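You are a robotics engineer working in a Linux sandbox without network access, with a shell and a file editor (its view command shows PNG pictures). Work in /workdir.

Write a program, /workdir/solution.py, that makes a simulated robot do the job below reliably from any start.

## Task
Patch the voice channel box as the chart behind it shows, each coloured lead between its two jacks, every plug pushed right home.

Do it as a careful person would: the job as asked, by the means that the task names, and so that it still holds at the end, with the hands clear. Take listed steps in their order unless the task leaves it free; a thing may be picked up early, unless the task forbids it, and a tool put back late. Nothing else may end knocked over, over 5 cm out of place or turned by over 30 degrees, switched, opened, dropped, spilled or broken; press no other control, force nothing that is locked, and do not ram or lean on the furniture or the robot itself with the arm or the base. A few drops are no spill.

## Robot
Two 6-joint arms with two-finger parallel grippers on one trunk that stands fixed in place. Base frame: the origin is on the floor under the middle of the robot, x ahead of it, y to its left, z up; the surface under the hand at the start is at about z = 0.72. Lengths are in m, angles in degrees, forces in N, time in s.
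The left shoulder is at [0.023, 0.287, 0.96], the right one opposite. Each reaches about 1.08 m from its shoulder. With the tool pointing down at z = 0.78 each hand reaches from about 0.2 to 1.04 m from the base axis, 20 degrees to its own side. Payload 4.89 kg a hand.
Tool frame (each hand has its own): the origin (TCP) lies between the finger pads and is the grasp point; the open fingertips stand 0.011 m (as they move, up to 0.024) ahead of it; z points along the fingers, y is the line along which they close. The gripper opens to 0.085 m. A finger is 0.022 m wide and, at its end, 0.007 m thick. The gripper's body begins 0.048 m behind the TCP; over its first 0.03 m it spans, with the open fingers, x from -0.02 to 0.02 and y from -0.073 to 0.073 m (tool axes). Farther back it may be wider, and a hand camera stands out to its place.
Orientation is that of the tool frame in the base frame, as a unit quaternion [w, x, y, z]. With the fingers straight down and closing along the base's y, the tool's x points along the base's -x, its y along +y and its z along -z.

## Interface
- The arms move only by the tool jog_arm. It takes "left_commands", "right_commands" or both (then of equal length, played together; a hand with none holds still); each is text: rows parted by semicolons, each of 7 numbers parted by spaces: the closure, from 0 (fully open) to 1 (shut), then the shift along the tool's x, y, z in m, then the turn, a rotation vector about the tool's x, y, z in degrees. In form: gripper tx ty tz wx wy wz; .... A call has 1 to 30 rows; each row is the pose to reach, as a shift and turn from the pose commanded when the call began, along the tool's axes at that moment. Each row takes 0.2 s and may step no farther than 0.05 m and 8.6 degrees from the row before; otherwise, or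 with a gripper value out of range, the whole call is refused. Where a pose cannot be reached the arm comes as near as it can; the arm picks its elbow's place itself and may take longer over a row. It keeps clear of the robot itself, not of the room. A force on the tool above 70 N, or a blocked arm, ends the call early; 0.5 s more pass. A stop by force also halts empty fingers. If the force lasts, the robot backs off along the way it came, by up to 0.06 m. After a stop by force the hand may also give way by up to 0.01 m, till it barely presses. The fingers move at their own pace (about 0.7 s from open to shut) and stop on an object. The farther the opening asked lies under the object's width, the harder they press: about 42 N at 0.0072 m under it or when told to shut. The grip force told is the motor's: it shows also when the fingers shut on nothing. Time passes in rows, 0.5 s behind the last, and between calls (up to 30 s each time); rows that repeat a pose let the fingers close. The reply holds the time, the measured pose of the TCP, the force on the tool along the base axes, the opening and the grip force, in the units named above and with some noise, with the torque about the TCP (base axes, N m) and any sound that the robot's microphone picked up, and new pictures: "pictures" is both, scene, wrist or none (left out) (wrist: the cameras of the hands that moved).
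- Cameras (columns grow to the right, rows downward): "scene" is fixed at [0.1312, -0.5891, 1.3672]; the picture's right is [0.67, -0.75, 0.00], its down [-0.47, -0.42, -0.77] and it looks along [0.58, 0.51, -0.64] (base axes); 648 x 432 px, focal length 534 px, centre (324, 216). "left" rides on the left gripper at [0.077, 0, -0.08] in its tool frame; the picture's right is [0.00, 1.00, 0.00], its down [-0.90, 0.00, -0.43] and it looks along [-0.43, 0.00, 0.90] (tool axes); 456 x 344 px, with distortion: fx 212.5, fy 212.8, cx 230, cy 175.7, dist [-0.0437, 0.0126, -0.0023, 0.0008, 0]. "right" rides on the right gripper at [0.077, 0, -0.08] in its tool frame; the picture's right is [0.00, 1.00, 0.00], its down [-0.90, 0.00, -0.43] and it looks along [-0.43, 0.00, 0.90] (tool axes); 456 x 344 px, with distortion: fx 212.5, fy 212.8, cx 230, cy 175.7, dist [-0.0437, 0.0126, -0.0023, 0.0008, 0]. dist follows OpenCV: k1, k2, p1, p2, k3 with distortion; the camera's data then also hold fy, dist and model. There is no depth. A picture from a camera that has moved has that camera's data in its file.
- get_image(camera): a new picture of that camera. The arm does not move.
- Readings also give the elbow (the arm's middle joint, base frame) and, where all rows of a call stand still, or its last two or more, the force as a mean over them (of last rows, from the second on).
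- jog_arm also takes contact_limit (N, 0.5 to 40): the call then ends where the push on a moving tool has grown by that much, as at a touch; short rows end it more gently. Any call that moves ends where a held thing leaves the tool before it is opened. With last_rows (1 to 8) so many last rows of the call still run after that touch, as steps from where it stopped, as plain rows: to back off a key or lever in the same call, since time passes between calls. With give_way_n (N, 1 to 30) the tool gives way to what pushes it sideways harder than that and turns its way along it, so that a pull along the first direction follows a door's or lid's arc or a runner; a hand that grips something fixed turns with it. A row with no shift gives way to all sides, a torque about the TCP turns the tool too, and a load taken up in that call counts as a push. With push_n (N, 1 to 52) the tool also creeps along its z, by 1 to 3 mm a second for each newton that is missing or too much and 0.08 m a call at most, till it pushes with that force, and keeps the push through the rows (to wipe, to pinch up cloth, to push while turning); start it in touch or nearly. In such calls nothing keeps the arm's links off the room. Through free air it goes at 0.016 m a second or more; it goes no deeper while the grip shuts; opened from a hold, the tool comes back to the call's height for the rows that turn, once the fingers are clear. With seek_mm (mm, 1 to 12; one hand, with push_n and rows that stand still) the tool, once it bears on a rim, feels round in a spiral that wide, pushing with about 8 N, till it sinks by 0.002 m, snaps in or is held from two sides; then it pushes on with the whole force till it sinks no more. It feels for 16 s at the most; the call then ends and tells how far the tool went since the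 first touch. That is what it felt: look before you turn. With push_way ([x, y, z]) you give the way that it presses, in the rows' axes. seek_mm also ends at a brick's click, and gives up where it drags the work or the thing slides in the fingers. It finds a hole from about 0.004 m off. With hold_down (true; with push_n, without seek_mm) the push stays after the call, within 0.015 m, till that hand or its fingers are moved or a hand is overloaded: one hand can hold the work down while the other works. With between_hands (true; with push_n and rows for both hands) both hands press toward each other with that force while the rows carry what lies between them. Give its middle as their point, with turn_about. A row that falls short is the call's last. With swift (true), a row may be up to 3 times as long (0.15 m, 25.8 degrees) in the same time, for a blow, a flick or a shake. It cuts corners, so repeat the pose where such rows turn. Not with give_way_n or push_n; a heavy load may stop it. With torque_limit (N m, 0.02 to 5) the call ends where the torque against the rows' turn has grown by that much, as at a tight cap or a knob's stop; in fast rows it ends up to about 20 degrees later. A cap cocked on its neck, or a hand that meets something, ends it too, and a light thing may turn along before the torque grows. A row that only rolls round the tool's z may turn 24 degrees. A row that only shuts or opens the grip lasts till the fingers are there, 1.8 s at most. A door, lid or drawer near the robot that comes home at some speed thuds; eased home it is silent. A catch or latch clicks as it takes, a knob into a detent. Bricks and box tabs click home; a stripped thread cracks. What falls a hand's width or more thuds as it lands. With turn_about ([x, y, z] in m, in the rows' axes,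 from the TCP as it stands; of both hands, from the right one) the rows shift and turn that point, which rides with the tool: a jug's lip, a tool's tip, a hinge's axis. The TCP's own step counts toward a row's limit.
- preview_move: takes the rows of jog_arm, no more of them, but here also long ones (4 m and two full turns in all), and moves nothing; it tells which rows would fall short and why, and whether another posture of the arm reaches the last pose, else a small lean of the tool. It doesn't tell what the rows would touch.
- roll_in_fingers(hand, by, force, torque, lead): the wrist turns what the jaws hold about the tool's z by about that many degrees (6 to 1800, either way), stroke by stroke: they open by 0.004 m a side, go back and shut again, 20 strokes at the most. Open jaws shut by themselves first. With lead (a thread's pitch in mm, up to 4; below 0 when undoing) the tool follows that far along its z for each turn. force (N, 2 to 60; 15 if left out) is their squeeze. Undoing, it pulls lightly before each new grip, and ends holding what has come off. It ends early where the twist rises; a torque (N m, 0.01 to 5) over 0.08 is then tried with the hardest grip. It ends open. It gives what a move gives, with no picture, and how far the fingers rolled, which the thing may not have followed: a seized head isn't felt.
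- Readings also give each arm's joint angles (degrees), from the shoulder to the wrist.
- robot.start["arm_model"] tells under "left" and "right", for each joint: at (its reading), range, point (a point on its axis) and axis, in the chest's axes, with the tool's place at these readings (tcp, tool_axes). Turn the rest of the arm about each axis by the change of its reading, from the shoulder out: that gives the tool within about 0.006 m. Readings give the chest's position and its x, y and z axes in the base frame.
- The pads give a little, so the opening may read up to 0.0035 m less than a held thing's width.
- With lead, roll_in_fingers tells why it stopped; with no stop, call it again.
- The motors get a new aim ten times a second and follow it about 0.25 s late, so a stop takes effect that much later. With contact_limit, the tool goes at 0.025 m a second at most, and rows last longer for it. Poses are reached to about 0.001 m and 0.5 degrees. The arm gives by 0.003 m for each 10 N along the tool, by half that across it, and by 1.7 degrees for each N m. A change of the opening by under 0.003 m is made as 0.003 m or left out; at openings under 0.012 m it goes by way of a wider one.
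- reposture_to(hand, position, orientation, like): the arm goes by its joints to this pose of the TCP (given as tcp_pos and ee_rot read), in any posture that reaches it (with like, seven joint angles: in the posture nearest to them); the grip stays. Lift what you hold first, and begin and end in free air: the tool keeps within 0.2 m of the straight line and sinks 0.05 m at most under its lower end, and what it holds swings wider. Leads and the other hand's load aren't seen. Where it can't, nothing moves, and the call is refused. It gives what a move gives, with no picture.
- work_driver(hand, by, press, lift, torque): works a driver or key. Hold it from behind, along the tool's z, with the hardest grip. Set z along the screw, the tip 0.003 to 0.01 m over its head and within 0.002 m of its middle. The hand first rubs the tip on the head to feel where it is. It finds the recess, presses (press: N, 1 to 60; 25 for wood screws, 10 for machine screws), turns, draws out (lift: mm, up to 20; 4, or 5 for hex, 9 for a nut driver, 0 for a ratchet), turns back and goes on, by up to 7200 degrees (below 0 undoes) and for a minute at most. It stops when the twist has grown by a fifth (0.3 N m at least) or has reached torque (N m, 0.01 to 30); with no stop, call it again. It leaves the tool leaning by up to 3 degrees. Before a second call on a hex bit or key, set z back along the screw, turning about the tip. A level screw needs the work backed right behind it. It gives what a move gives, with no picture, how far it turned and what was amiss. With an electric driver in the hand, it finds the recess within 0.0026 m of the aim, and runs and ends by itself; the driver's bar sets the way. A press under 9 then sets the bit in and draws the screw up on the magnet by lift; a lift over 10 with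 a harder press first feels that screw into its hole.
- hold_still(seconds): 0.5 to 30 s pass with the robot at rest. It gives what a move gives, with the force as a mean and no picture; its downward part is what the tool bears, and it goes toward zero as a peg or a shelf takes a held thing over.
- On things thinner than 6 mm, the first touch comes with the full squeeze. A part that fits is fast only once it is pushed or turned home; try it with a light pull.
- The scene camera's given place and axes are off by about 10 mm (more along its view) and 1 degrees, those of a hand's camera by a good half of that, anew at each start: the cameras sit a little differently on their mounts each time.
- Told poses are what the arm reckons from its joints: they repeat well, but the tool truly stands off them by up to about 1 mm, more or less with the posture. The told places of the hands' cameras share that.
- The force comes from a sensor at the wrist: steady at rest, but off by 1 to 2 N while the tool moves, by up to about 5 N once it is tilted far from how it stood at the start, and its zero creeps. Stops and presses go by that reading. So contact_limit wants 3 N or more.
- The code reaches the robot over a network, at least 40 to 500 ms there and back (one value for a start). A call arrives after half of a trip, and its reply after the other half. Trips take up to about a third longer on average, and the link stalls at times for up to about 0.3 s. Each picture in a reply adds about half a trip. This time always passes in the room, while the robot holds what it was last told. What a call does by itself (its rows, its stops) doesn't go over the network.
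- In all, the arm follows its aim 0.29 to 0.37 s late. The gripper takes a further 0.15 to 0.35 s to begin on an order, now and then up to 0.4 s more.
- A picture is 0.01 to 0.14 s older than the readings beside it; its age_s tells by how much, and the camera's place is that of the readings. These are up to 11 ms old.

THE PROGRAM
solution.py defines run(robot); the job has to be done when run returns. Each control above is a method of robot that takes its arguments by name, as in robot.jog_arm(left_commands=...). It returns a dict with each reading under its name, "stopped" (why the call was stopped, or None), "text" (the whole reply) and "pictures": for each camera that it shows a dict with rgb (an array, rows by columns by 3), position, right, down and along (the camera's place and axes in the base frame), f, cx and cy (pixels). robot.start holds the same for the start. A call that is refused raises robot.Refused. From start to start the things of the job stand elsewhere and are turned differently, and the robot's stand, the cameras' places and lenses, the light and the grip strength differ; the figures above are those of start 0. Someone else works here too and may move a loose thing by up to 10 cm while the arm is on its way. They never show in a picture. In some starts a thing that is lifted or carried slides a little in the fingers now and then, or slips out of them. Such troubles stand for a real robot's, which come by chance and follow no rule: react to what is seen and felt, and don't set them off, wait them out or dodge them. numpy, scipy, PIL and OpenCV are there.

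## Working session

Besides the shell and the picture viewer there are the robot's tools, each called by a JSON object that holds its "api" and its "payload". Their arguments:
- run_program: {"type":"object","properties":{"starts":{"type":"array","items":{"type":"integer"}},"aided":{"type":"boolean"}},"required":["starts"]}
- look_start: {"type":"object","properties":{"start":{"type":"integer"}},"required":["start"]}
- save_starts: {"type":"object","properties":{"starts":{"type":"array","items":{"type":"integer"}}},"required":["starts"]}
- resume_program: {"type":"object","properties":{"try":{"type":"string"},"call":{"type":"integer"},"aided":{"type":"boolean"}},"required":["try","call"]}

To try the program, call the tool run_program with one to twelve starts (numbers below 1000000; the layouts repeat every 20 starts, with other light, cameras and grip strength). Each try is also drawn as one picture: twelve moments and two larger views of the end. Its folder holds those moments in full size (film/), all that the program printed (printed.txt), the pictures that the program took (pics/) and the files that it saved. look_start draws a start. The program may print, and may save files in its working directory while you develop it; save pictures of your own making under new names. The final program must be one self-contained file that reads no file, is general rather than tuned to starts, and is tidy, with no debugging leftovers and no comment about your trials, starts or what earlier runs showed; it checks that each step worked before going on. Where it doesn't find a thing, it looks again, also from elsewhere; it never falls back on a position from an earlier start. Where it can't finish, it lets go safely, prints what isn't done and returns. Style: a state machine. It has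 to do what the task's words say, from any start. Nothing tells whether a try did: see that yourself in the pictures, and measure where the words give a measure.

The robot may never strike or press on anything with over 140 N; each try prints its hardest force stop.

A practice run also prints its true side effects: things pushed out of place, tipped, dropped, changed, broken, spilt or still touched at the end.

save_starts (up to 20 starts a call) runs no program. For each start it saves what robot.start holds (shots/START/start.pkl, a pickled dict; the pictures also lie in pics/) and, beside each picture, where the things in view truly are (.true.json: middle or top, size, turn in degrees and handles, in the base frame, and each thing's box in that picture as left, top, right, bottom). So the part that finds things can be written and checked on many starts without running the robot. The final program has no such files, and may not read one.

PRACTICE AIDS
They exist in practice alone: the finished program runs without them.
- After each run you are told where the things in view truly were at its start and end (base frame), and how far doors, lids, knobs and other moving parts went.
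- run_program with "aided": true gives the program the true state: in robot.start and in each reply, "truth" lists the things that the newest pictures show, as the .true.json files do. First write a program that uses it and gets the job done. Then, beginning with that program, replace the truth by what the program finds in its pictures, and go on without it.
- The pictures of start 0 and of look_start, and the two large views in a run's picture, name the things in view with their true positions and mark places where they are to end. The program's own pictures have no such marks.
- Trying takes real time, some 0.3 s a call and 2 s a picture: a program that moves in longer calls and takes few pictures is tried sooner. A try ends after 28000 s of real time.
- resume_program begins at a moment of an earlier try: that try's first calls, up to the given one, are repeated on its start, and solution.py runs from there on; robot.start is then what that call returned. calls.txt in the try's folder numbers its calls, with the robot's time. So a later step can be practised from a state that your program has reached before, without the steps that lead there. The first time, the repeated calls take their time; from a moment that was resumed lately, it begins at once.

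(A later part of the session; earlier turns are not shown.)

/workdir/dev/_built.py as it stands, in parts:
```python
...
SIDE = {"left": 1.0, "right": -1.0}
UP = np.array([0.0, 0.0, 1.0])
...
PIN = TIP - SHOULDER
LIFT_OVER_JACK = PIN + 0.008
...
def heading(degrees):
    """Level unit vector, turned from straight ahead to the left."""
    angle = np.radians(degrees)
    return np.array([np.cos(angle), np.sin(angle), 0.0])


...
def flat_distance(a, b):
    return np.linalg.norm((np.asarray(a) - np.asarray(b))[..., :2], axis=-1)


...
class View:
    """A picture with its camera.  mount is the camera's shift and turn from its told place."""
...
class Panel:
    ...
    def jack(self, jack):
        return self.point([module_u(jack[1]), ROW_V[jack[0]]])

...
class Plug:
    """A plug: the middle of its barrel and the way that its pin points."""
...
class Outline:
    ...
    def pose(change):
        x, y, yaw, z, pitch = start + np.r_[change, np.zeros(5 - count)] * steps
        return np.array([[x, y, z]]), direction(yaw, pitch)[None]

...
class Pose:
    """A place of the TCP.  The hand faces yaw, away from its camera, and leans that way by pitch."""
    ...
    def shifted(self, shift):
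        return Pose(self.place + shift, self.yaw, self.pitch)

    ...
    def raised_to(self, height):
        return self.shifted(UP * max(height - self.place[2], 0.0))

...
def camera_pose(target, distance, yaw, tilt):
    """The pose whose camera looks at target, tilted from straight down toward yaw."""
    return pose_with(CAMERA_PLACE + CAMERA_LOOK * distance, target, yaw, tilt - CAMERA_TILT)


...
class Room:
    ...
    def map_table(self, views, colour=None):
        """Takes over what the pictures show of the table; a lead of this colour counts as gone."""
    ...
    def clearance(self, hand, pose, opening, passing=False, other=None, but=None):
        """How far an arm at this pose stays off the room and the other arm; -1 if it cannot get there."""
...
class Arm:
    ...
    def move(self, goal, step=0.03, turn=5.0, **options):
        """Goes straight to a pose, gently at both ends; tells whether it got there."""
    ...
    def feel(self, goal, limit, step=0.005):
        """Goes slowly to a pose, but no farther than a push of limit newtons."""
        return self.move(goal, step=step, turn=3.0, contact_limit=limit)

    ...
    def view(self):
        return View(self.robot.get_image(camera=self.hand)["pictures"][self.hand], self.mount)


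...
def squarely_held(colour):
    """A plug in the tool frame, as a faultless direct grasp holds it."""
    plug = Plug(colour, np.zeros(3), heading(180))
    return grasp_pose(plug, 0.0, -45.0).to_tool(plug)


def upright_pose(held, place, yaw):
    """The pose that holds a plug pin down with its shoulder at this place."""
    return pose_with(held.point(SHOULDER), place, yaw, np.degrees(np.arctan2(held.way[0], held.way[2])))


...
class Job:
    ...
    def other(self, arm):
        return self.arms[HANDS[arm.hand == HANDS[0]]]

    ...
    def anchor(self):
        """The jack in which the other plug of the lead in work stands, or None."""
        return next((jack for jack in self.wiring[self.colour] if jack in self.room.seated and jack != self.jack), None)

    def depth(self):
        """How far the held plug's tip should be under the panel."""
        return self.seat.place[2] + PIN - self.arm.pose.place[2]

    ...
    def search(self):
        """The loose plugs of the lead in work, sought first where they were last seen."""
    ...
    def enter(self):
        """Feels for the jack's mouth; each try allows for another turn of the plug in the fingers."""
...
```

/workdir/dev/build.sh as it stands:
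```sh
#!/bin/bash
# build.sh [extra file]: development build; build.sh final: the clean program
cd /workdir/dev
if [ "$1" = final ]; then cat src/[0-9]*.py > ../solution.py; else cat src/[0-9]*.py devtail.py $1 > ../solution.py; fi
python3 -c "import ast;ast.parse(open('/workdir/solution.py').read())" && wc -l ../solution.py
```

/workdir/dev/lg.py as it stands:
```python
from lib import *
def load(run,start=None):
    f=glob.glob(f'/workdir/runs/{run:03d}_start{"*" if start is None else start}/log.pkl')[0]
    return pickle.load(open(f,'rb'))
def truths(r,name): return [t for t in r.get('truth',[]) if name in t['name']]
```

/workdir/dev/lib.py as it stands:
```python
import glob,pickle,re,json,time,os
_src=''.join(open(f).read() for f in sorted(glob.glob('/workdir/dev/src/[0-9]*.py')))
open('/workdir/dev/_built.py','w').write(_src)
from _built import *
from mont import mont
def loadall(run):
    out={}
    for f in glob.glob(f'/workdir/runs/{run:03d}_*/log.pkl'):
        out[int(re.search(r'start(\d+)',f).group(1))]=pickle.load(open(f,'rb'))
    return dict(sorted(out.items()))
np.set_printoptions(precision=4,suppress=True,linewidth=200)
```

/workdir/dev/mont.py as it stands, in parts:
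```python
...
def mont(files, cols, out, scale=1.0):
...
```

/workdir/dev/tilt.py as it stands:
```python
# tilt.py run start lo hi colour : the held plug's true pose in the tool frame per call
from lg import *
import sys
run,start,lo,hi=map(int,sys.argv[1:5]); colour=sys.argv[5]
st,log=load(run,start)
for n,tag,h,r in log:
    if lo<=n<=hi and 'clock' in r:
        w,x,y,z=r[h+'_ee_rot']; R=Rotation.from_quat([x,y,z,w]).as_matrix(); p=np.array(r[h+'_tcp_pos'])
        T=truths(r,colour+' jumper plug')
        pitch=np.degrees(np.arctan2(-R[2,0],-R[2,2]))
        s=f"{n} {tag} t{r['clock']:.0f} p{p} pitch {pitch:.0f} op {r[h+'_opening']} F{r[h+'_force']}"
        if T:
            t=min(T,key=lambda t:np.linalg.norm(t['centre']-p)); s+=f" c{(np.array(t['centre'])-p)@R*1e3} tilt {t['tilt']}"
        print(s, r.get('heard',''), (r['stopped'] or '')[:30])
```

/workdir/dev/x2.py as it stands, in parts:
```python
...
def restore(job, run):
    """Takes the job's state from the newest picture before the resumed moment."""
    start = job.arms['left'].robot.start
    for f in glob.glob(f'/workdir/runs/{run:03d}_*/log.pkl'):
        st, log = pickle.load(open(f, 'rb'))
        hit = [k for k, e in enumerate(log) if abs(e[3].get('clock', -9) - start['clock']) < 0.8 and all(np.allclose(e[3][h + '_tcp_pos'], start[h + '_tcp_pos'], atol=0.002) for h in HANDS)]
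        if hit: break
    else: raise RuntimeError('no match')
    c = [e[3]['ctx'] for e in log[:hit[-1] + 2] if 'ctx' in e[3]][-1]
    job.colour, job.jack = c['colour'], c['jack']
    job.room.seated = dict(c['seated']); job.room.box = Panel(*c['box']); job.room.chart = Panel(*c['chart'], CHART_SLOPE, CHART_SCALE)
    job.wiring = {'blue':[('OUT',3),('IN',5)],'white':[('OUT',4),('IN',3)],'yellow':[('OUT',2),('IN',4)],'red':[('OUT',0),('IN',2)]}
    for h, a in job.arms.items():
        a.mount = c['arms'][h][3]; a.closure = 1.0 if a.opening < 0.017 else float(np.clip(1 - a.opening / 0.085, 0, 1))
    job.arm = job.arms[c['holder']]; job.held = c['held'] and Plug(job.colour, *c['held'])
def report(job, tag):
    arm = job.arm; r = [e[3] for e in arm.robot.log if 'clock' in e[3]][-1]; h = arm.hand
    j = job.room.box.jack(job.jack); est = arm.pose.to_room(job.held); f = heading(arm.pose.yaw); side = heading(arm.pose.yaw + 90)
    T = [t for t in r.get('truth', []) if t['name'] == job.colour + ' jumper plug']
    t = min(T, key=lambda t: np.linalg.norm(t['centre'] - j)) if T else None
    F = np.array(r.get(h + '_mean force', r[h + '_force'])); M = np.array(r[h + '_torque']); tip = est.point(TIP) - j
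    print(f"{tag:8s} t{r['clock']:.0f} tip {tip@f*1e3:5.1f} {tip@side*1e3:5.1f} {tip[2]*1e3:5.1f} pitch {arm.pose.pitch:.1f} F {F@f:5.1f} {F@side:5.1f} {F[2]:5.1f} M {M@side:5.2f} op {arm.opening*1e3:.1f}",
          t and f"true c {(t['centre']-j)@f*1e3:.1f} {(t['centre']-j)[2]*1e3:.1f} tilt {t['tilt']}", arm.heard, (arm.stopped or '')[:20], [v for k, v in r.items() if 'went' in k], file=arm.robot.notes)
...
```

View /workdir/dev/z.png

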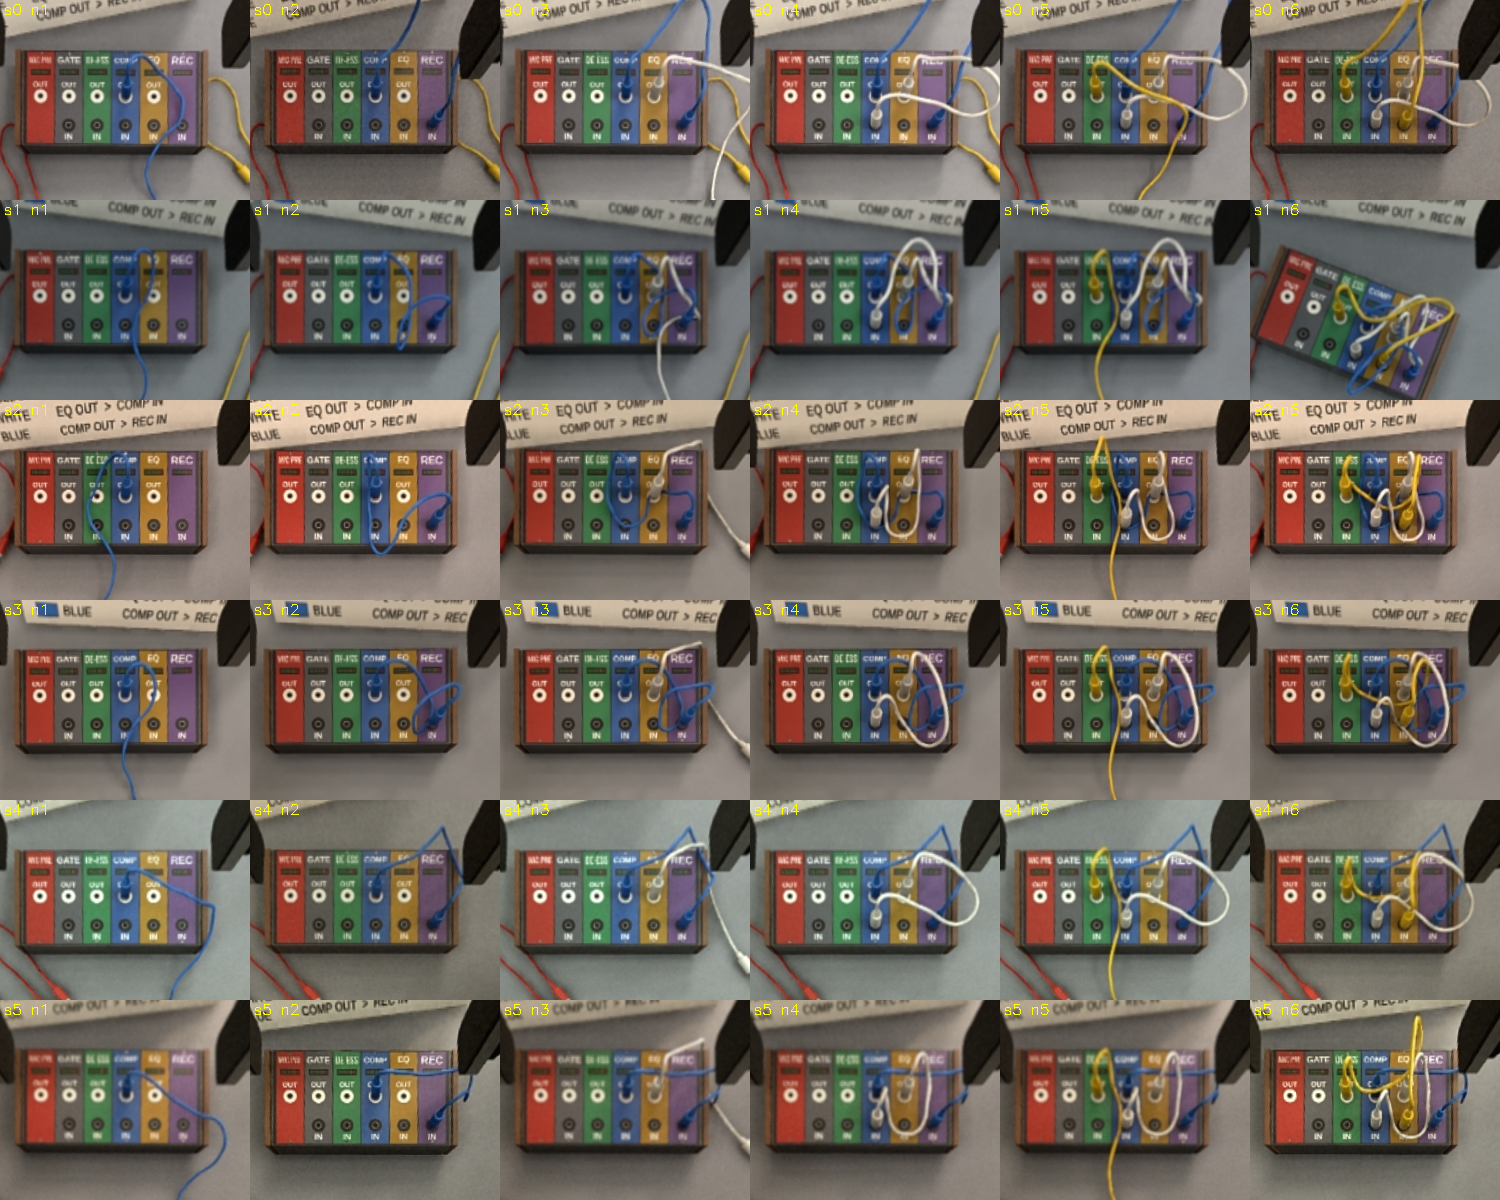

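```bash
cd /workdir/dev && sed -n '/^\[328 /,/^\[345 /p' ../runs/015_start1/notes.txt | cut -c1-150; python3 tilt.py 15 1 328 338 yellow | cut -c1-110; for s in 0 1 2 3 4 5; do echo "== $s"; python3 - $s <<'EOF'
import sys,re,numpy as np
L=open(f'/workdir/runs/015_start{sys.argv[1]}/notes.txt').read().split('\n'); cur='';out=[]
for l in L:
    m=re.search(r'locate (\w+) \(.(\w+)',l)
    if m: cur=m.group(1)[0]+m.group(2)[0]
    if 'best_grasp' in l and 'None' not in l:
        a,b=l.split('->'); P=[np.array(x,float) for x in re.findall(r'\(([-\d.]+),([-\d.]+),[-\d.]+ b([-\d]+)',a)]
        c=np.array(re.findall(r'\(([-\d.]+),([-\d.]+),[-\d.]+ b([-\d]+)',b)[0],float); yaw=float(re.search(r'yaw ([-\d]+)',b).group(1))
        o=[p for p in P if np.linalg.norm(p[:2]-c[:2])>0.005]
        side='?' if not o else 'partner '+('L' if (o[0][:2]-c[:2])@[-np.sin(np.radians(c[2]+180)),np.cos(np.radians(c[2]+180))]>0 else 'R')
        out.append(f"{cur} {side if cur[1]=='O' else ''} y{yaw:.0f}{'' if 'True' in b else ' stage'}")
    m=re.search(r'turn ([-\d]+) .* rel ([-\d]+)',l)
    if m: out[-1]+=f' turn {m.group(1)} rel {m.group(2)}'
print(' | '.join(out))
EOF
done; grep -h measure_plug ../runs/015_*/notes.txt | awk '{print $10,$12,$14,$16}' | tr '\n' '|'
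```

```text
[328 839s]   ! push left [0.6746, -0.0583, 0.7981] F [-4.1, 4.8, 19.1] open 0.0137 lim 27 snap 
[328 839s] release yellow ('IN', 4) true 0.0 0.1 6.4 tilt 0 pitch 41
[331 848s]   ! release left [0.6114, -0.0672, 0.8396] F [1.9, 1.6, 1.1] open 0.0211 lim 8  stopped in row 12 (left hand): contact
[332 850s]   ! release left [0.608, -0.0676, 0.859] F [1.7, 1.8, -0.2] open 0.0211 lim 8  stopped in row 7 (left hand): contact
[334 853s] measure_box red ('OUT', 0) 
[338 859s] locate red ('OUT', 0) 
[342 864s]     find_plugs red (0.603,0.215,0.726 b157 e0 s0.92) (0.590,0.184,0.726 b164 e0 s0.91)
[346 868s]     find_plugs red (0.603,0.215,0.726 b158 e0 s0.94) (0.590,0.184,0.726 b165 e0 s0.94)
[346 868s]     best_grasp (0.603,0.215,0.726 b158 e0 s0.94) (0.590,0.184,0.726 b165 e0 s0.94) -> left (0.590,0.184,0.726 b165 e0 s0.94) pitch -35 yaw 
[353 878s]     measure_plug 3 (0.589,0.184,0.726 b164 e0 s0.93) err along 0.5 side -0.1 up 0.5 rise 0
[359 895s] carry red ('OUT', 0) 
[359 895s]     seat_and_rest turn 25 rest (0.601,0.319,0.726 b119 e0 s0.00) rel -73
[371 944s] enter red ('OUT', 0) true 0.6 0.0 43.6 tilt 0 pitch 55
[373 950s] push red ('OUT', 0) true 0.6 0.0 25.6 tilt 0 pitch 55
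[374 954s]   ! push left [0.6894, 0.1124, 0.7935] F [-3.4, 4.1, 21.1] open 0.0133 lim 27 snap 
[374 954s] release red ('OUT', 0) true -0.3 0.2 6.6 tilt 1 pitch 56
[380 970s] locate red ('IN', 2) 
[384 976s]     find_plugs red (0.629,0.283,0.726 b131 e0 s0.92) (0.662,0.160,0.797 b89 e62 s0.77) (0.651,0.127,0.766 b-117 e16 s0.70)
[390 985s]     find_plugs red (0.628,0.283,0.726 b132 e0 s0.94)
[390 985s]     best_grasp (0.628,0.283,0.726 b132 e0 s0.94) -> left (0.628,0.283,0.726 b132 e0 s0.94) pitch -45 yaw -48 direct True merit 1.77
[399 1000s]     measure_plug 3 (0.628,0.284,0.726 b132 e0 s0.94) err along -0.0 side -0.2 up 0.5 rise 0
[405 1016s] carry red ('IN', 2) 
[413 1051s] enter red ('IN', 2) true 0.8 -0.8 43.6 tilt 0 pitch 45
[415 1057s] push red ('IN', 2) true -0.4 -0.0 26.6 tilt 1 pitch 46
[416 1061s]   ! push left [0.632, 0.051, 0.7952] F [-4.8, 3.0, 17.6] open 0.0137 lim 27 snap 
[416 1061s] release red ('IN', 2) true 0.5 0.2 6.6 tilt 0 pitch 46
[420 1074s] finish red ('IN', 2) 
328 push t839 p[ 0.6746 -0.0583  0.7981] pitch 41 op 0.0137 F[-4.1, 4.8, 19.1] c[ 2.8634  0.6008 31.9703] tilt
329 release t842 p[ 0.6746 -0.0583  0.7981] pitch 41 op 0.0211 F[-2.1, 1.8, 1.1] c[ 2.8634  0.6008 31.9703] ti
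330 release t845 p[ 0.6495 -0.0616  0.819 ] pitch 40 op 0.0211 F[0.1, 1.0, 0.2] c[-3.3749  0.2288 64.2913] til
331 release t848 p[ 0.6114 -0.0672  0.8396] pitch 41 op 0.0211 F[1.9, 1.6, 1.1] c[-18.4488   0.8907 105.0524] 
332 release t850 p[ 0.608  -0.0676  0.859 ] pitch 42 op 0.0211 F[1.7, 1.8, -0.2] c[ -6.6246   1.8052 122.0886]
333 check_box t853 p[ 0.6132 -0.0033  1.0167] pitch -3 op 0.0851 F[0.4, 0.8, -1.1] c[-28.0391 -31.2828 243.616
335 measure_box t856 p[0.6818 0.0121 1.0598] pitch -10 op 0.0851 F[0.6, -0.6, -1.2] c[-59.9474  24.3282 281.72
337 measure_box t859 p[0.6764 0.0194 0.9345] pitch -10 op 0.0851 F[0.9, -0.7, -0.3] c[-39.7446  21.3438 157.87
== 0
bO partner R y-8 stage | bO ? y28 turn -40 rel 70 | bI  y17 | wO partner L y-0 turn -30 rel 72 | wI  y-8 | yO partner L y28 turn -45 rel 63 | yI  y-27 | rO partner L y-30 turn 25 rel -73 | rI  y-57
== 1
bO partner R y10 turn 40 rel -70 | bI  y-61 | wO partner L y-33 stage | wO ? y9 turn -25 rel 43 | wI  y42 | yO partner L y-15 turn -45 rel 63 | yI  y37 | rO partner L y-15 turn 25 rel -73 | rI  y-48
== 2
bO partner R y-39 turn 40 rel -70 | bI  y-45 | wO partner L y-12 turn -15 rel 81 | wI  y36 | yO partner R y22 stage | yO ? y30 turn -45 rel 63 | yI  y18 | rO partner R y-34 stage | rO partner L y-9 turn 25 rel -73 | rI  y-107
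== 3
bO partner L y39 turn -40 rel 70 | bI  y110 | wO partner L y2 stage | wO ? y2 turn -15 rel 81 | wI  y51 | yO partner R y-24 stage | yO ? y45 turn -45 rel 63 | yI  y29 | rO partner R y-1 stage | rO partner L y21 turn 5 rel -71 | rI  y-44
== 4
bO partner L y-12 turn 40 rel -70 | bO ? y-36 turn -40 rel 70 | bI  y34 | wO partner L y27 turn -15 rel 75 | wI  y27 | yO partner R y5 stage | yO ? y30 turn -45 rel 63 | yI  y14 | rO partner R y27 turn 25 rel -73 | rO ? y63 turn 25 rel -73 | rO ? y-54 turn 15 rel -69 | rI  y-103
== 5
bO partner R y14 turn -40 rel 70 | bI  y36 | wO partner L y12 stage | wO ? y-9 turn -15 rel 81 | wI  y38 | yO partner R y-6 stage | yO ? y53 turn -45 rel 63 | yI  y17 | rO partner R y39 stage | rO partner L y1 turn 15 rel -69 | rI  y-53
along side up rise|along side up rise|along side up rise|along side up rise|along side up rise|along side up rise|along side up rise|along side up rise|along side up rise|along side up rise|along side up rise|along side up rise|along side up rise|along side up rise|along side up rise|along side up rise|along side up rise|along side up rise|along side up rise|along side up rise|along side up rise|along side up rise|along side up rise|along side up rise|along side up rise|along side up rise|along side up rise|along side up rise|along side up rise|along side up rise|along side up rise|along side up rise|along side up rise|along side up rise|along side up rise|along side up rise|along side up rise|along side up rise|along side up rise|along side up rise|along side up rise|along side up rise|along side up rise|along side up rise|along side up rise|along side up rise|along side up rise|along side up rise|along side up rise|along side up rise|along side up rise|along side up rise|along side up rise|along side up rise|along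 side up rise|along side up rise|along side up rise|along side up rise|along side up rise|along side up rise|along side up rise|along side up rise|
```

```bash
cd /workdir/dev && python3 - <<'EOF'
s=open('resume.py').read()
s=s.replace("    job.arm = job.arms[c['holder']]; job.held = c['held'] and Plug(job.colour, *c['held'])\n","""    job.arm = job.arms[c['holder']]; job.held = c['held'] and Plug(job.colour, *c['held'])
    job.home = set(c.get('home', c['seated'])); job.seat = c.get('seat') and Pose(*c['seat']); job.last_seen = dict(c.get('last_seen', {}))
    for e in log[:hit[-1] + 1]:
        if e[1] in ('survey', 'check_box') and 'ctx' in e[3]: job.room.map_table([View(e[3]['pictures'][e[2]], e[3]['ctx']['arms'][e[2]][3])], job.colour)
""")
open('resume.py','w').write(s)
EOF
cat resume.py - > x2.py <<'EOF'
def dev_first(job):
    restore(job, 15); job.held = squarely_held(job.colour)
    arm, box = job.arm, job.room.box; helper = job.other(arm); job.arm.robot.tag = 'x'
    helper.move(camera_pose(box.middle + UP * 0.09 + heading(box.yaw - 90) * 0.04, 0.40, box.yaw - 75, 65).raised_to(1.05))
    helper.move(camera_pose(box.middle + UP * 0.09 + heading(box.yaw - 90) * 0.04, 0.40, box.yaw - 75, 65))
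    job.seat = seat = upright_pose(job.held, box.jack(job.jack), box.yaw)
    a = box.jack(job.anchor()); back = heading(box.yaw); right = heading(box.yaw - 90)
    def at(r, b, h, turn=0): return upright_pose(job.held, a + right * r + back * b + UP * h, box.yaw + turn)
    helper.view()
    for p in [at(.08, -.13, .12), at(.04, 0, .18), at(.04, .07, .11), at(.082, -.042, .09), at(.082, -.042, .04),
              at(.04, 0, .15), at(.02, .03, .225), at(.02, .12, .17), at(.06, .10, .09), at(.082, -.042, .09), at(.082, -.042, .04),
              at(.082, -.042, .04, 45), at(.082, -.042, .04, -45), at(.082, -.042, .04, 0)]:
        arm.feel(p, 8); helper.view()
    return None
EOF
./build.sh x2.py; grep -n "carry blue ('IN" ../runs/015_start[12]/notes.txt
```

```text
1467 ../solution.py
../runs/015_start1/notes.txt:29:[104 249s] carry blue ('IN', 5) 
../runs/015_start2/notes.txt:29:[98 255s] carry blue ('IN', 5) 
```

{"api": "resume_program", "payload": {"try": "015_start2", "call": 98}}

```text
start 2: the program ran to its end; ended at 350 s after 35 calls; force stops 0; side effects: jumper blue b is still touched; picture: runs/016_start2/film.png
truly, at the start (base frame, m): red jumper lead middle [0.769, 0.211, 0.723]; red jumper plug middle [0.661, 0.216, 0.727], turned -124.0 degrees; red jumper plug middle [0.681, 0.245, 0.727], turned -124.0 degrees; yellow jumper lead middle [0.806, -0.269, 0.723]; yellow jumper plug middle [0.693, -0.294, 0.727], turned -68.0 degrees; yellow jumper plug middle [0.706, -0.328, 0.727], turned -68.0 degrees; white jumper lead middle [0.721, 0.297, 0.723]; white jumper plug middle [0.604, 0.304, 0.727], turned -102.0 degrees; white jumper plug middle [0.612, 0.339, 0.727], turned -102.0 degrees; blue jumper lead middle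 [0.564, -0.143, 0.723]; blue jumper plug middle [0.486, -0.056, 0.727], turned -129.0 degrees; blue jumper plug middle [0.464, -0.084, 0.727], turned -129.0 degrees; tall diffuser block middle [0.735, 0.425, 0.772], turned -94.0 degrees; low diffuser block middle [0.66, 0.425, 0.747], turned -88.0 degrees; low diffuser block middle [0.585, 0.425, 0.747], turned -87.0 degrees; medium diffuser block middle [0.66, 0.5, 0.76], turned -87.0 degrees
truly, at the end (base frame, m): red jumper lead middle [0.769, 0.211, 0.723]; red jumper plug middle [0.661, 0.216, 0.727], turned -124.0 degrees; red jumper plug middle [0.681, 0.245, 0.727], turned -124.0 degrees; yellow jumper lead middle [0.806, -0.269, 0.723]; yellow jumper plug middle [0.693, -0.294, 0.727], turned -68.0 degrees; yellow jumper plug middle [0.706, -0.328, 0.727], turned -68.0 degrees; white jumper lead middle [0.721, 0.297, 0.723]; white jumper plug middle [0.604, 0.304, 0.727], turned -102.0 degrees; white jumper plug middle [0.612, 0.339, 0.727], turned -102.0 degrees; blue jumper lead middle [0.652, -0.006, 0.818]; blue jumper plug middle [0.697, 0.004, 0.772], turned -59.0 degrees; blue jumper plug middle [0.645, -0.071, 0.812], turned 124.0 degrees; voice channel box middle [0.699, 0.024, 0.743], turned -99.0 degrees; voice chain chart middle [0.915, 0.025, 0.853], turned -93.0 degrees; tall diffuser block middle [0.735, 0.425, 0.772], turned -94.0 degrees; low diffuser block middle [0.66, 0.425, 0.747], turned -88.0 degrees
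home 1 t 350
```

```bash
cd /workdir/dev && cat > crop.py <<'EOF'
# crop.py run start tag cols scale x0 x1 y0 y1
from lg import *
import sys
run,start=int(sys.argv[1]),int(sys.argv[2]); tags=sys.argv[3].split(','); cols=int(sys.argv[4]); sc=float(sys.argv[5]); x0,x1,y0,y1=map(int,sys.argv[6:10])
st,log=load(run,start); ims=[]
for n,tag,h,r in log:
    if tag in tags and h in r.get('pictures',{}):
        i=np.ascontiguousarray(np.asarray(r['pictures'][h]['rgb'])[::-1,::-1,::-1][y0:y1,x0:x1])
        cv2.putText(i,f'{len(ims)}:{n}',(3,14),0,0.5,(0,255,255),1); ims.append(i)
mont(ims,cols,'z.png',sc); print(len(ims))
EOF
python3 crop.py 16 2 x 5 1.5 130 330 70 270
```

```text
15
```

View /workdir/dev/z.png

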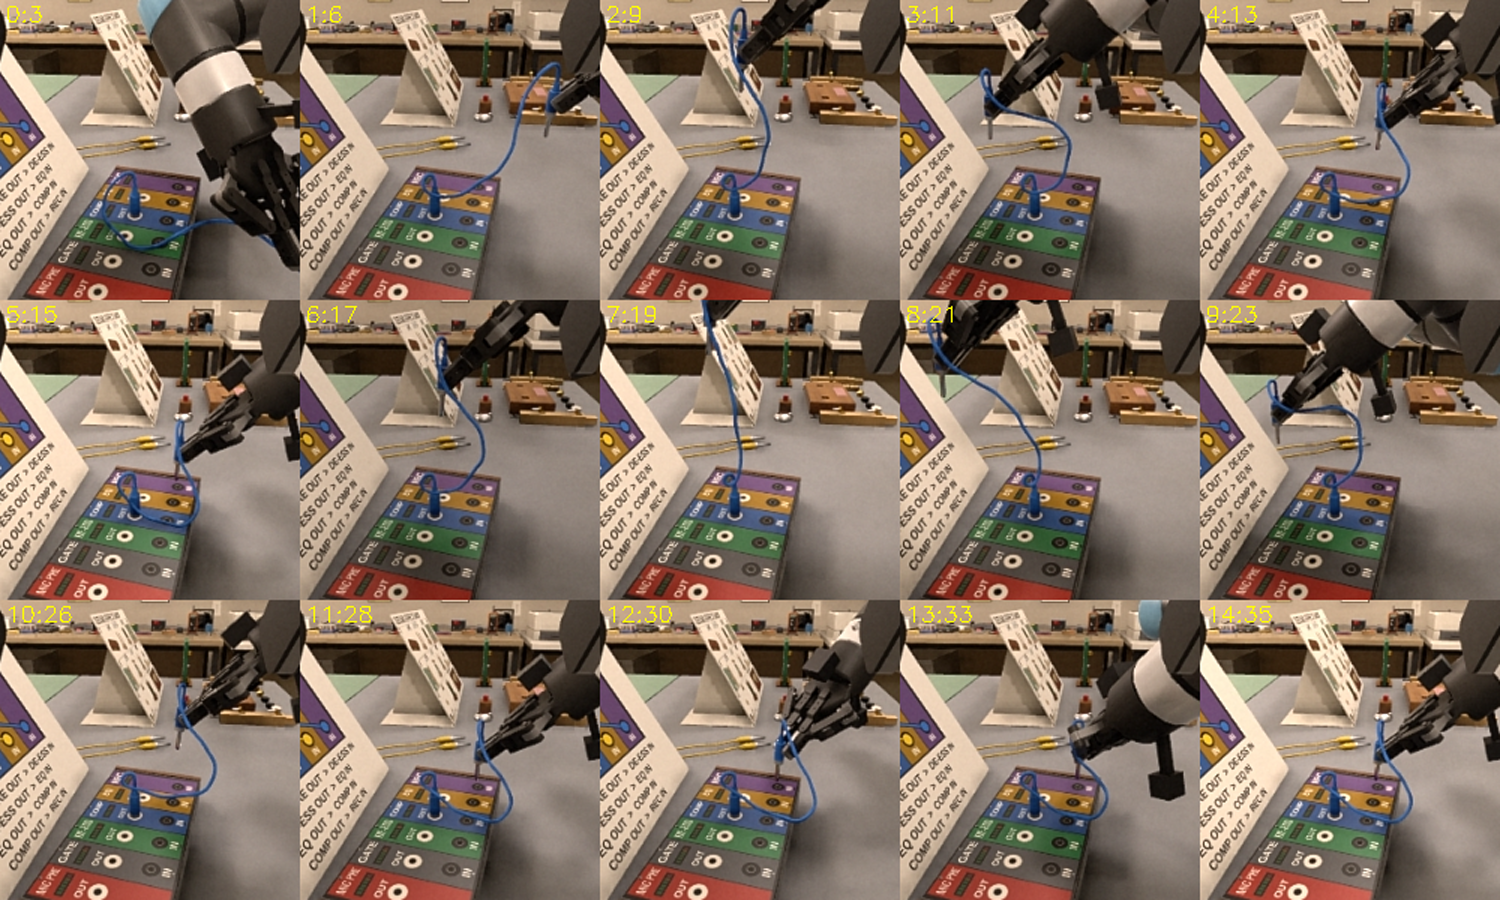

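```bash
cd /workdir/dev && cat resume.py - > x2.py <<'EOF'
def dev_first(job):
    restore(job, 15)
    arm, box = job.arm, job.room.box; helper = job.other(arm); rec = job.arm.robot; rec.tag = 'x'
    j = box.jack(job.jack); s = SIDE[helper.hand]
    top = camera_pose(j + UP * 0.01, 0.27, box.yaw - s * 80, 38)
    helper.move(top.raised_to(1.1)); helper.move(top)
    seat = job.seat; helper.view(); arm.view()
    levels = []
    for d in (0.007, -0.007):
        p = seat.shifted(UP * (PIN + 0.005) + heading(seat.yaw + 90) * d); arm.move(p); arm.feel(p.shifted(-UP * 0.009), 4, 0.001)
        levels.append(arm.pose.place[2] - seat.place[2] - PIN); arm.move(p)
    print('levels', np.array(levels) * 1e3)
    base = seat.shifted(UP * (PIN + min(levels) + 0.001))
    arm.move(base)
    out = []
    for a in range(0, 360, 45):
        r = 0.0
        for rr in np.arange(0.005, 0.046, 0.005):
            p = base.shifted(heading(box.yaw + a) * rr)
            if job.room.clearance(arm.hand, p, arm.opening) < 0.001 or min([flat_distance(j + heading(box.yaw + a) * rr, box.jack(o)) for o in job.room.seated]) < 0.02: break
            r = rr
        ok = arm.feel(base.shifted(heading(box.yaw + a) * r), 4); out.append((a, int(r * 1e3), ok))
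        arm.move(base)
    print(out)
    arm.move(seat.shifted(UP * LIFT_OVER_JACK)); helper.view(); arm.view()
    st = job.enter()
    if st == job.push:
        report(job, 'in')
        for k in range(12):
            arm.move(Pose(arm.told_place - UP * (0.012 if k == 0 else 0.0015), job.seat.yaw, job.seat.pitch), 0.002); report(job, 'step')
            if arm.robot.log[-1][3][arm.hand + '_force'][2] > 24: break
        print('depth', job.depth(), arm.heard)
    helper.view(); arm.view()
    return None
EOF
./build.sh x2.py
```

```text
1487 ../solution.py
```

{"api": "resume_program", "payload": {"try": "015_start2", "call": 159, "aided": true}}

```text
start 2: the program ran to its end; ended at 520 s after 46 calls; force stops 0; side effects: jumper white a is still touched; picture: runs/017_start2/film.png
truly, at the start (base frame, m): red jumper lead middle [0.769, 0.211, 0.723]; red jumper plug middle [0.661, 0.216, 0.727], turned -124.0 degrees; red jumper plug middle [0.681, 0.245, 0.727], turned -124.0 degrees; yellow jumper lead middle [0.806, -0.269, 0.723]; yellow jumper plug middle [0.693, -0.294, 0.727], turned -68.0 degrees; yellow jumper plug middle [0.706, -0.328, 0.727], turned -68.0 degrees; white jumper lead middle [0.721, 0.297, 0.723]; white jumper plug middle [0.604, 0.304, 0.727], turned -102.0 degrees; white jumper plug middle [0.612, 0.339, 0.727], turned -102.0 degrees; blue jumper lead middle [0.564, -0.143, 0.723]; blue jumper plug middle [0.486, -0.056, 0.727], turned -129.0 degrees; blue jumper plug middle [0.464, -0.084, 0.727], turned -129.0 degrees; tall diffuser block middle [0.735, 0.425, 0.772], turned -94.0 degrees; low diffuser block middle [0.66, 0.425, 0.747], turned -88.0 degrees; low diffuser block middle [0.585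, 0.425, 0.747], turned -87.0 degrees; medium diffuser block middle [0.66, 0.5, 0.76], turned -87.0 degrees
truly, at the end (base frame, m): red jumper lead middle [0.769, 0.211, 0.723]; red jumper plug middle [0.661, 0.216, 0.727], turned -124.0 degrees; red jumper plug middle [0.681, 0.245, 0.727], turned -124.0 degrees; yellow jumper lead middle [0.806, -0.269, 0.723]; yellow jumper plug middle [0.693, -0.294, 0.727], turned -68.0 degrees; yellow jumper plug middle [0.706, -0.328, 0.727], turned -68.0 degrees; white jumper lead middle [0.722, -0.105, 0.769]; white jumper plug middle [0.691, -0.037, 0.775], turned -114.0 degrees; white jumper plug middle [0.604, -0.174, 0.727], turned 118.0 degrees; blue jumper lead middle [0.684, -0.027, 0.796]; blue jumper plug middle [0.698, 0.004, 0.772], turned -59.0 degrees; blue jumper plug middle [0.643, -0.071, 0.772], turned 123.0 degrees; voice channel box middle [0.699, 0.024, 0.743], turned -99.0 degrees; voice chain chart middle [0.915, 0.025, 0.853], turned -93.0 degrees; bell dome middle [0.63, -0.485, 0.729], turned -90.0 degrees
levels [-0.1678 -0.1678]
[(0, 45, False), (45, 25, True), (90, 20, True), (135, 45, True), (180, 45, False), (225, 34, True), (270, 25, True), (315, 45, False)]
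depth 0.02766292338073384 
home 2 t 520
```

{"api": "resume_program", "payload": {"try": "015_start3", "call": 115, "aided": true}}

```text
start 3: the program ran to its end; ended at 423 s after 55 calls; force stops 0; side effects: jumper blue a is still touched; picture: runs/018_start3/film.png
truly, at the start (base frame, m): red jumper lead middle [0.689, 0.175, 0.723]; red jumper plug middle [0.573, 0.16, 0.727], turned -91.0 degrees; red jumper plug middle [0.574, 0.196, 0.727], turned -91.0 degrees; yellow jumper lead middle [0.766, -0.402, 0.723]; yellow jumper plug middle [0.668, -0.339, 0.727], turned -113.0 degrees; yellow jumper plug middle [0.654, -0.372, 0.727], turned -113.0 degrees; white jumper lead middle [0.779, 0.306, 0.723]; white jumper plug middle [0.665, 0.281, 0.727], turned -87.0 degrees; white jumper plug middle [0.663, 0.317, 0.727], turned -87.0 degrees; blue jumper lead middle [0.633, -0.199, 0.723]; blue jumper plug middle [0.52, -0.206, 0.727], turned -50.0 degrees; blue jumper plug middle [0.543, -0.233, 0.727], turned -50.0 degrees; low diffuser block middle [0.585, 0.375, 0.747], turned -87.0 degrees; voice channel box middle [0.674, -0.048, 0.743], turned -85.0 degrees; low diffuser block middle [0.66, 0.375, 0.747], turned -88.0 degrees; tall diffuser block middle [0.735, 0.375, 0.772], turned -94.0 degrees
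truly, at the end (base frame, m): red jumper plug middle [0.573, 0.16, 0.727], turned -91.0 degrees; red jumper plug middle [0.574, 0.196, 0.727], turned -91.0 degrees; yellow jumper lead middle [0.766, -0.402, 0.723]; yellow jumper plug middle [0.668, -0.339, 0.727], turned -113.0 degrees; yellow jumper plug middle [0.654, -0.372, 0.727], turned -113.0 degrees; blue jumper lead middle [0.658, -0.128, 0.804]; blue jumper plug middle [0.644, -0.154, 0.773], turned -85.0 degrees; blue jumper plug middle [0.678, -0.069, 0.772], turned -125.0 degrees; voice channel box middle [0.674, -0.048, 0.743], turned -85.0 degrees; voice chain chart middle [0.909, -0.105, 0.853], turned -88.0 degrees; bell dome middle [0.63, -0.535, 0.729], turned -90.0 degrees; hinge post middle [0.451, -0.527, 0.741], turned -90.0 degrees
levels [1.5725 1.4725]
[(0, 45, False), (45, 45, False), (90, 45, False), (135, 45, True), (180, 45, True), (225, 45, True), (270, 45, True), (315, 45, False)]
depth 0.026995186317594455 snap
home 1 t 422
```

```bash
cd /workdir/dev && grep -h -E "^(step|in )|!" ../runs/017_start2/notes.txt ../runs/018_start3/notes.txt | cut -c1-120 | sed 's/  */ /g'; python3 crop.py 17 2 x 6 1.25 130 330 70 270; cp z.png z1.png;  python3 crop.py 18 3 x 6 1.25 130 330 70 270; python3 -c "
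import cv2,numpy as np
cv2.imwrite('z.png',np.vstack([cv2.imread('z1.png'),cv2.imread('z.png')]))"
```

```text
[6 454s] ! x left [0.675, -0.0227, 0.8256] F [0.8, 0.2, 1.1] open 0.0132 lim 4 stopped in row 9 (left hand): contact
[9 459s] ! x left [0.6693, -0.0353, 0.8256] F [1.6, 0.3, 1.5] open 0.0132 lim 4 stopped in row 9 (left hand): contact
[12 465s] ! x left [0.7168, -0.0368, 0.8287] F [2.3, 0.3, 1.9] open 0.0132 lim 4 stopped in row 12 (left hand): conta
[20 481s] ! x left [0.6506, -0.0256, 0.8288] F [0.9, 0.0, 3.6] open 0.0132 lim 4 stopped in row 7 (left hand): contac
[26 492s] ! x left [0.6742, -0.0325, 0.8287] F [1.0, 0.0, 3.8] open 0.0132 lim 4 stopped in row 3 (left hand): contac
in t501 tip -0.5 0.5 -9.9 pitch 45.4 F 0.5 1.2 1.6 M 0.15 op 13.2 true c 1.1 26.2 tilt 1 []
step t504 tip -0.4 0.5 -17.6 pitch 45.7 F -1.5 2.1 9.3 M 0.02 op 13.2 true c 1.1 18.2 tilt 1 []
step t505 tip -0.4 0.3 -18.7 pitch 45.8 F -0.4 1.8 10.5 M -0.02 op 13.2 true c 0.2 17.2 tilt 1 []
step t507 tip -0.4 0.4 -18.8 pitch 45.8 F -2.5 2.8 12.3 M 0.04 op 13.2 true c 0.2 17.2 tilt 1 []
step t508 tip -0.3 0.2 -19.1 pitch 46.0 F -3.3 3.2 14.3 M -0.08 op 13.2 true c 0.2 17.2 tilt 1 []
step t510 tip -0.3 0.5 -19.8 pitch 46.1 F -3.9 3.1 16.5 M -0.11 op 13.2 true c 0.2 16.2 tilt 1 []
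step t511 tip -0.3 0.6 -20.1 pitch 46.0 F -3.8 2.9 18.2 M -0.27 op 13.2 true c 0.2 16.2 tilt 1 []
step t512 tip -0.2 0.5 -20.4 pitch 46.1 F -4.2 2.9 19.8 M -0.26 op 13.2 true c 0.2 15.2 tilt 1 []
step t514 tip -1.0 0.2 -26.3 pitch 45.3 F -3.7 2.7 13.5 M -0.08 op 13.2 true c 0.2 10.2 tilt 1 []
step t515 tip -0.9 0.3 -26.7 pitch 45.4 F -3.9 2.8 15.9 M -0.06 op 13.2 true c 0.2 9.2 tilt 1 []
step t517 tip -0.9 0.5 -27.0 pitch 45.6 F -4.2 2.9 17.9 M -0.14 op 13.2 true c 0.2 9.2 tilt 1 []
step t518 tip -0.9 0.6 -27.4 pitch 45.6 F -4.6 3.0 19.7 M -0.25 op 13.2 true c 0.2 9.2 tilt 1 []
step t520 tip -0.6 0.5 -27.5 pitch 45.8 F -5.0 3.4 23.2 M -0.29 op 13.2 true c 0.2 9.2 tilt 1 []
[6 336s] ! x right [0.6228, -0.1485, 0.8277] F [-1.1, -3.2, 1.3] open 0.0133 lim 4 stopped in row 7 (right hand): con
[9 341s] ! x right [0.6243, -0.1627, 0.8276] F [-0.6, -3.1, 1.1] open 0.0133 lim 4 stopped in row 6 (right hand): con
[12 345s] ! x right [0.628, -0.1559, 0.8302] F [-1.5, -3.1, 2.6] open 0.0133 lim 4 stopped in row 3 (right hand): con
[14 348s] ! x right [0.6244, -0.1545, 0.8309] F [-0.9, -2.5, 3.9] open 0.0133 lim 4 stopped in row 3 (right hand): co
[16 350s] ! x right [0.6236, -0.1546, 0.8304] F [-1.5, -2.5, 4.2] open 0.0133 lim 4 stopped in row 3 (right hand): co
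[26 375s] ! x right [0.6548, -0.1825, 0.8287] F [-0.9, -3.0, 0.8] open 0.0133 lim 4 stopped in row 11 (right hand): c
[32 383s] ! x right [0.6229, -0.1563, 0.8267] F [-1.3, -3.0, 0.4] open 0.0133 lim 9 stopped in row 11 (right hand): c
[35 389s] ! x right [0.6222, -0.1563, 0.8251] F [-0.2, -4.1, 2.1] open 0.0133 lim 9 stopped in row 10 (right hand): c
[38 395s] ! x right [0.6213, -0.1566, 0.8223] F [-0.8, -5.1, 2.1] open 0.0133 lim 9 stopped in row 11 (right hand): c
in t403 tip 0.5 0.4 -9.0 pitch 41.3 F -1.6 -2.1 4.1 M -0.21 op 13.3 true c 1.1 25.2 tilt 0 []
step t406 tip 0.4 0.6 -17.4 pitch 41.6 F -2.8 -3.2 12.2 M -0.18 op 13.3 true c 1.1 16.2 tilt 0 []
step t407 tip 0.4 0.7 -17.8 pitch 41.6 F -2.4 -3.6 13.5 M -0.28 op 13.3 true c 1.1 16.2 tilt 0 []
step t409 tip 0.4 0.6 -21.9 pitch 41.5 F -1.3 -3.0 10.9 M -0.28 op 13.3 true c 1.1 12.2 tilt 0 []
step t410 tip 0.2 0.6 -23.2 pitch 41.4 F -1.6 -3.1 9.9 M -0.23 op 13.3 true c 1.1 11.2 tilt 0 []
step t412 tip 0.5 0.5 -24.0 pitch 41.3 F -1.4 -2.9 9.7 M -0.28 op 13.3 true c 1.1 10.2 tilt 0 []
step t413 tip 0.4 0.7 -24.7 pitch 41.4 F -2.1 -3.3 11.9 M -0.28 op 13.3 true c 1.1 9.2 tilt 0 []
step t415 tip 0.5 0.5 -24.7 pitch 41.6 F -2.9 -3.5 15.2 M -0.31 op 13.3 true c 1.1 9.2 tilt 0 []
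step t416 tip 0.5 0.5 -24.7 pitch 41.7 F -3.3 -3.5 17.2 M -0.32 op 13.3 true c 1.1 9.2 tilt 0 []
step t418 tip 0.7 0.4 -25.2 pitch 41.5 F -2.4 -3.7 18.4 M -0.43 op 13.3 true c 1.1 8.2 tilt 0 []
step t419 tip 0.8 0.3 -26.3 pitch 41.5 F -2.9 -3.9 20.1 M -0.34 op 13.3 true c 1.1 7.2 tilt 0 []
step t421 tip 1.0 0.1 -26.4 pitch 41.6 F -3.4 -4.2 23.3 M -0.45 op 13.3 true c 1.1 7.2 tilt 0 []
[53 422s] ! x right [0.6245, -0.1558, 0.8005] F [-1.7, -5.4, 24.8] open 0.0133 lim None snap 
step t422 tip 1.1 0.3 -26.7 pitch 41.9 F -2.1 -5.2 24.8 M -0.52 op 13.3 true c 1.1 7.2 tilt 0 snap []
6
6
```

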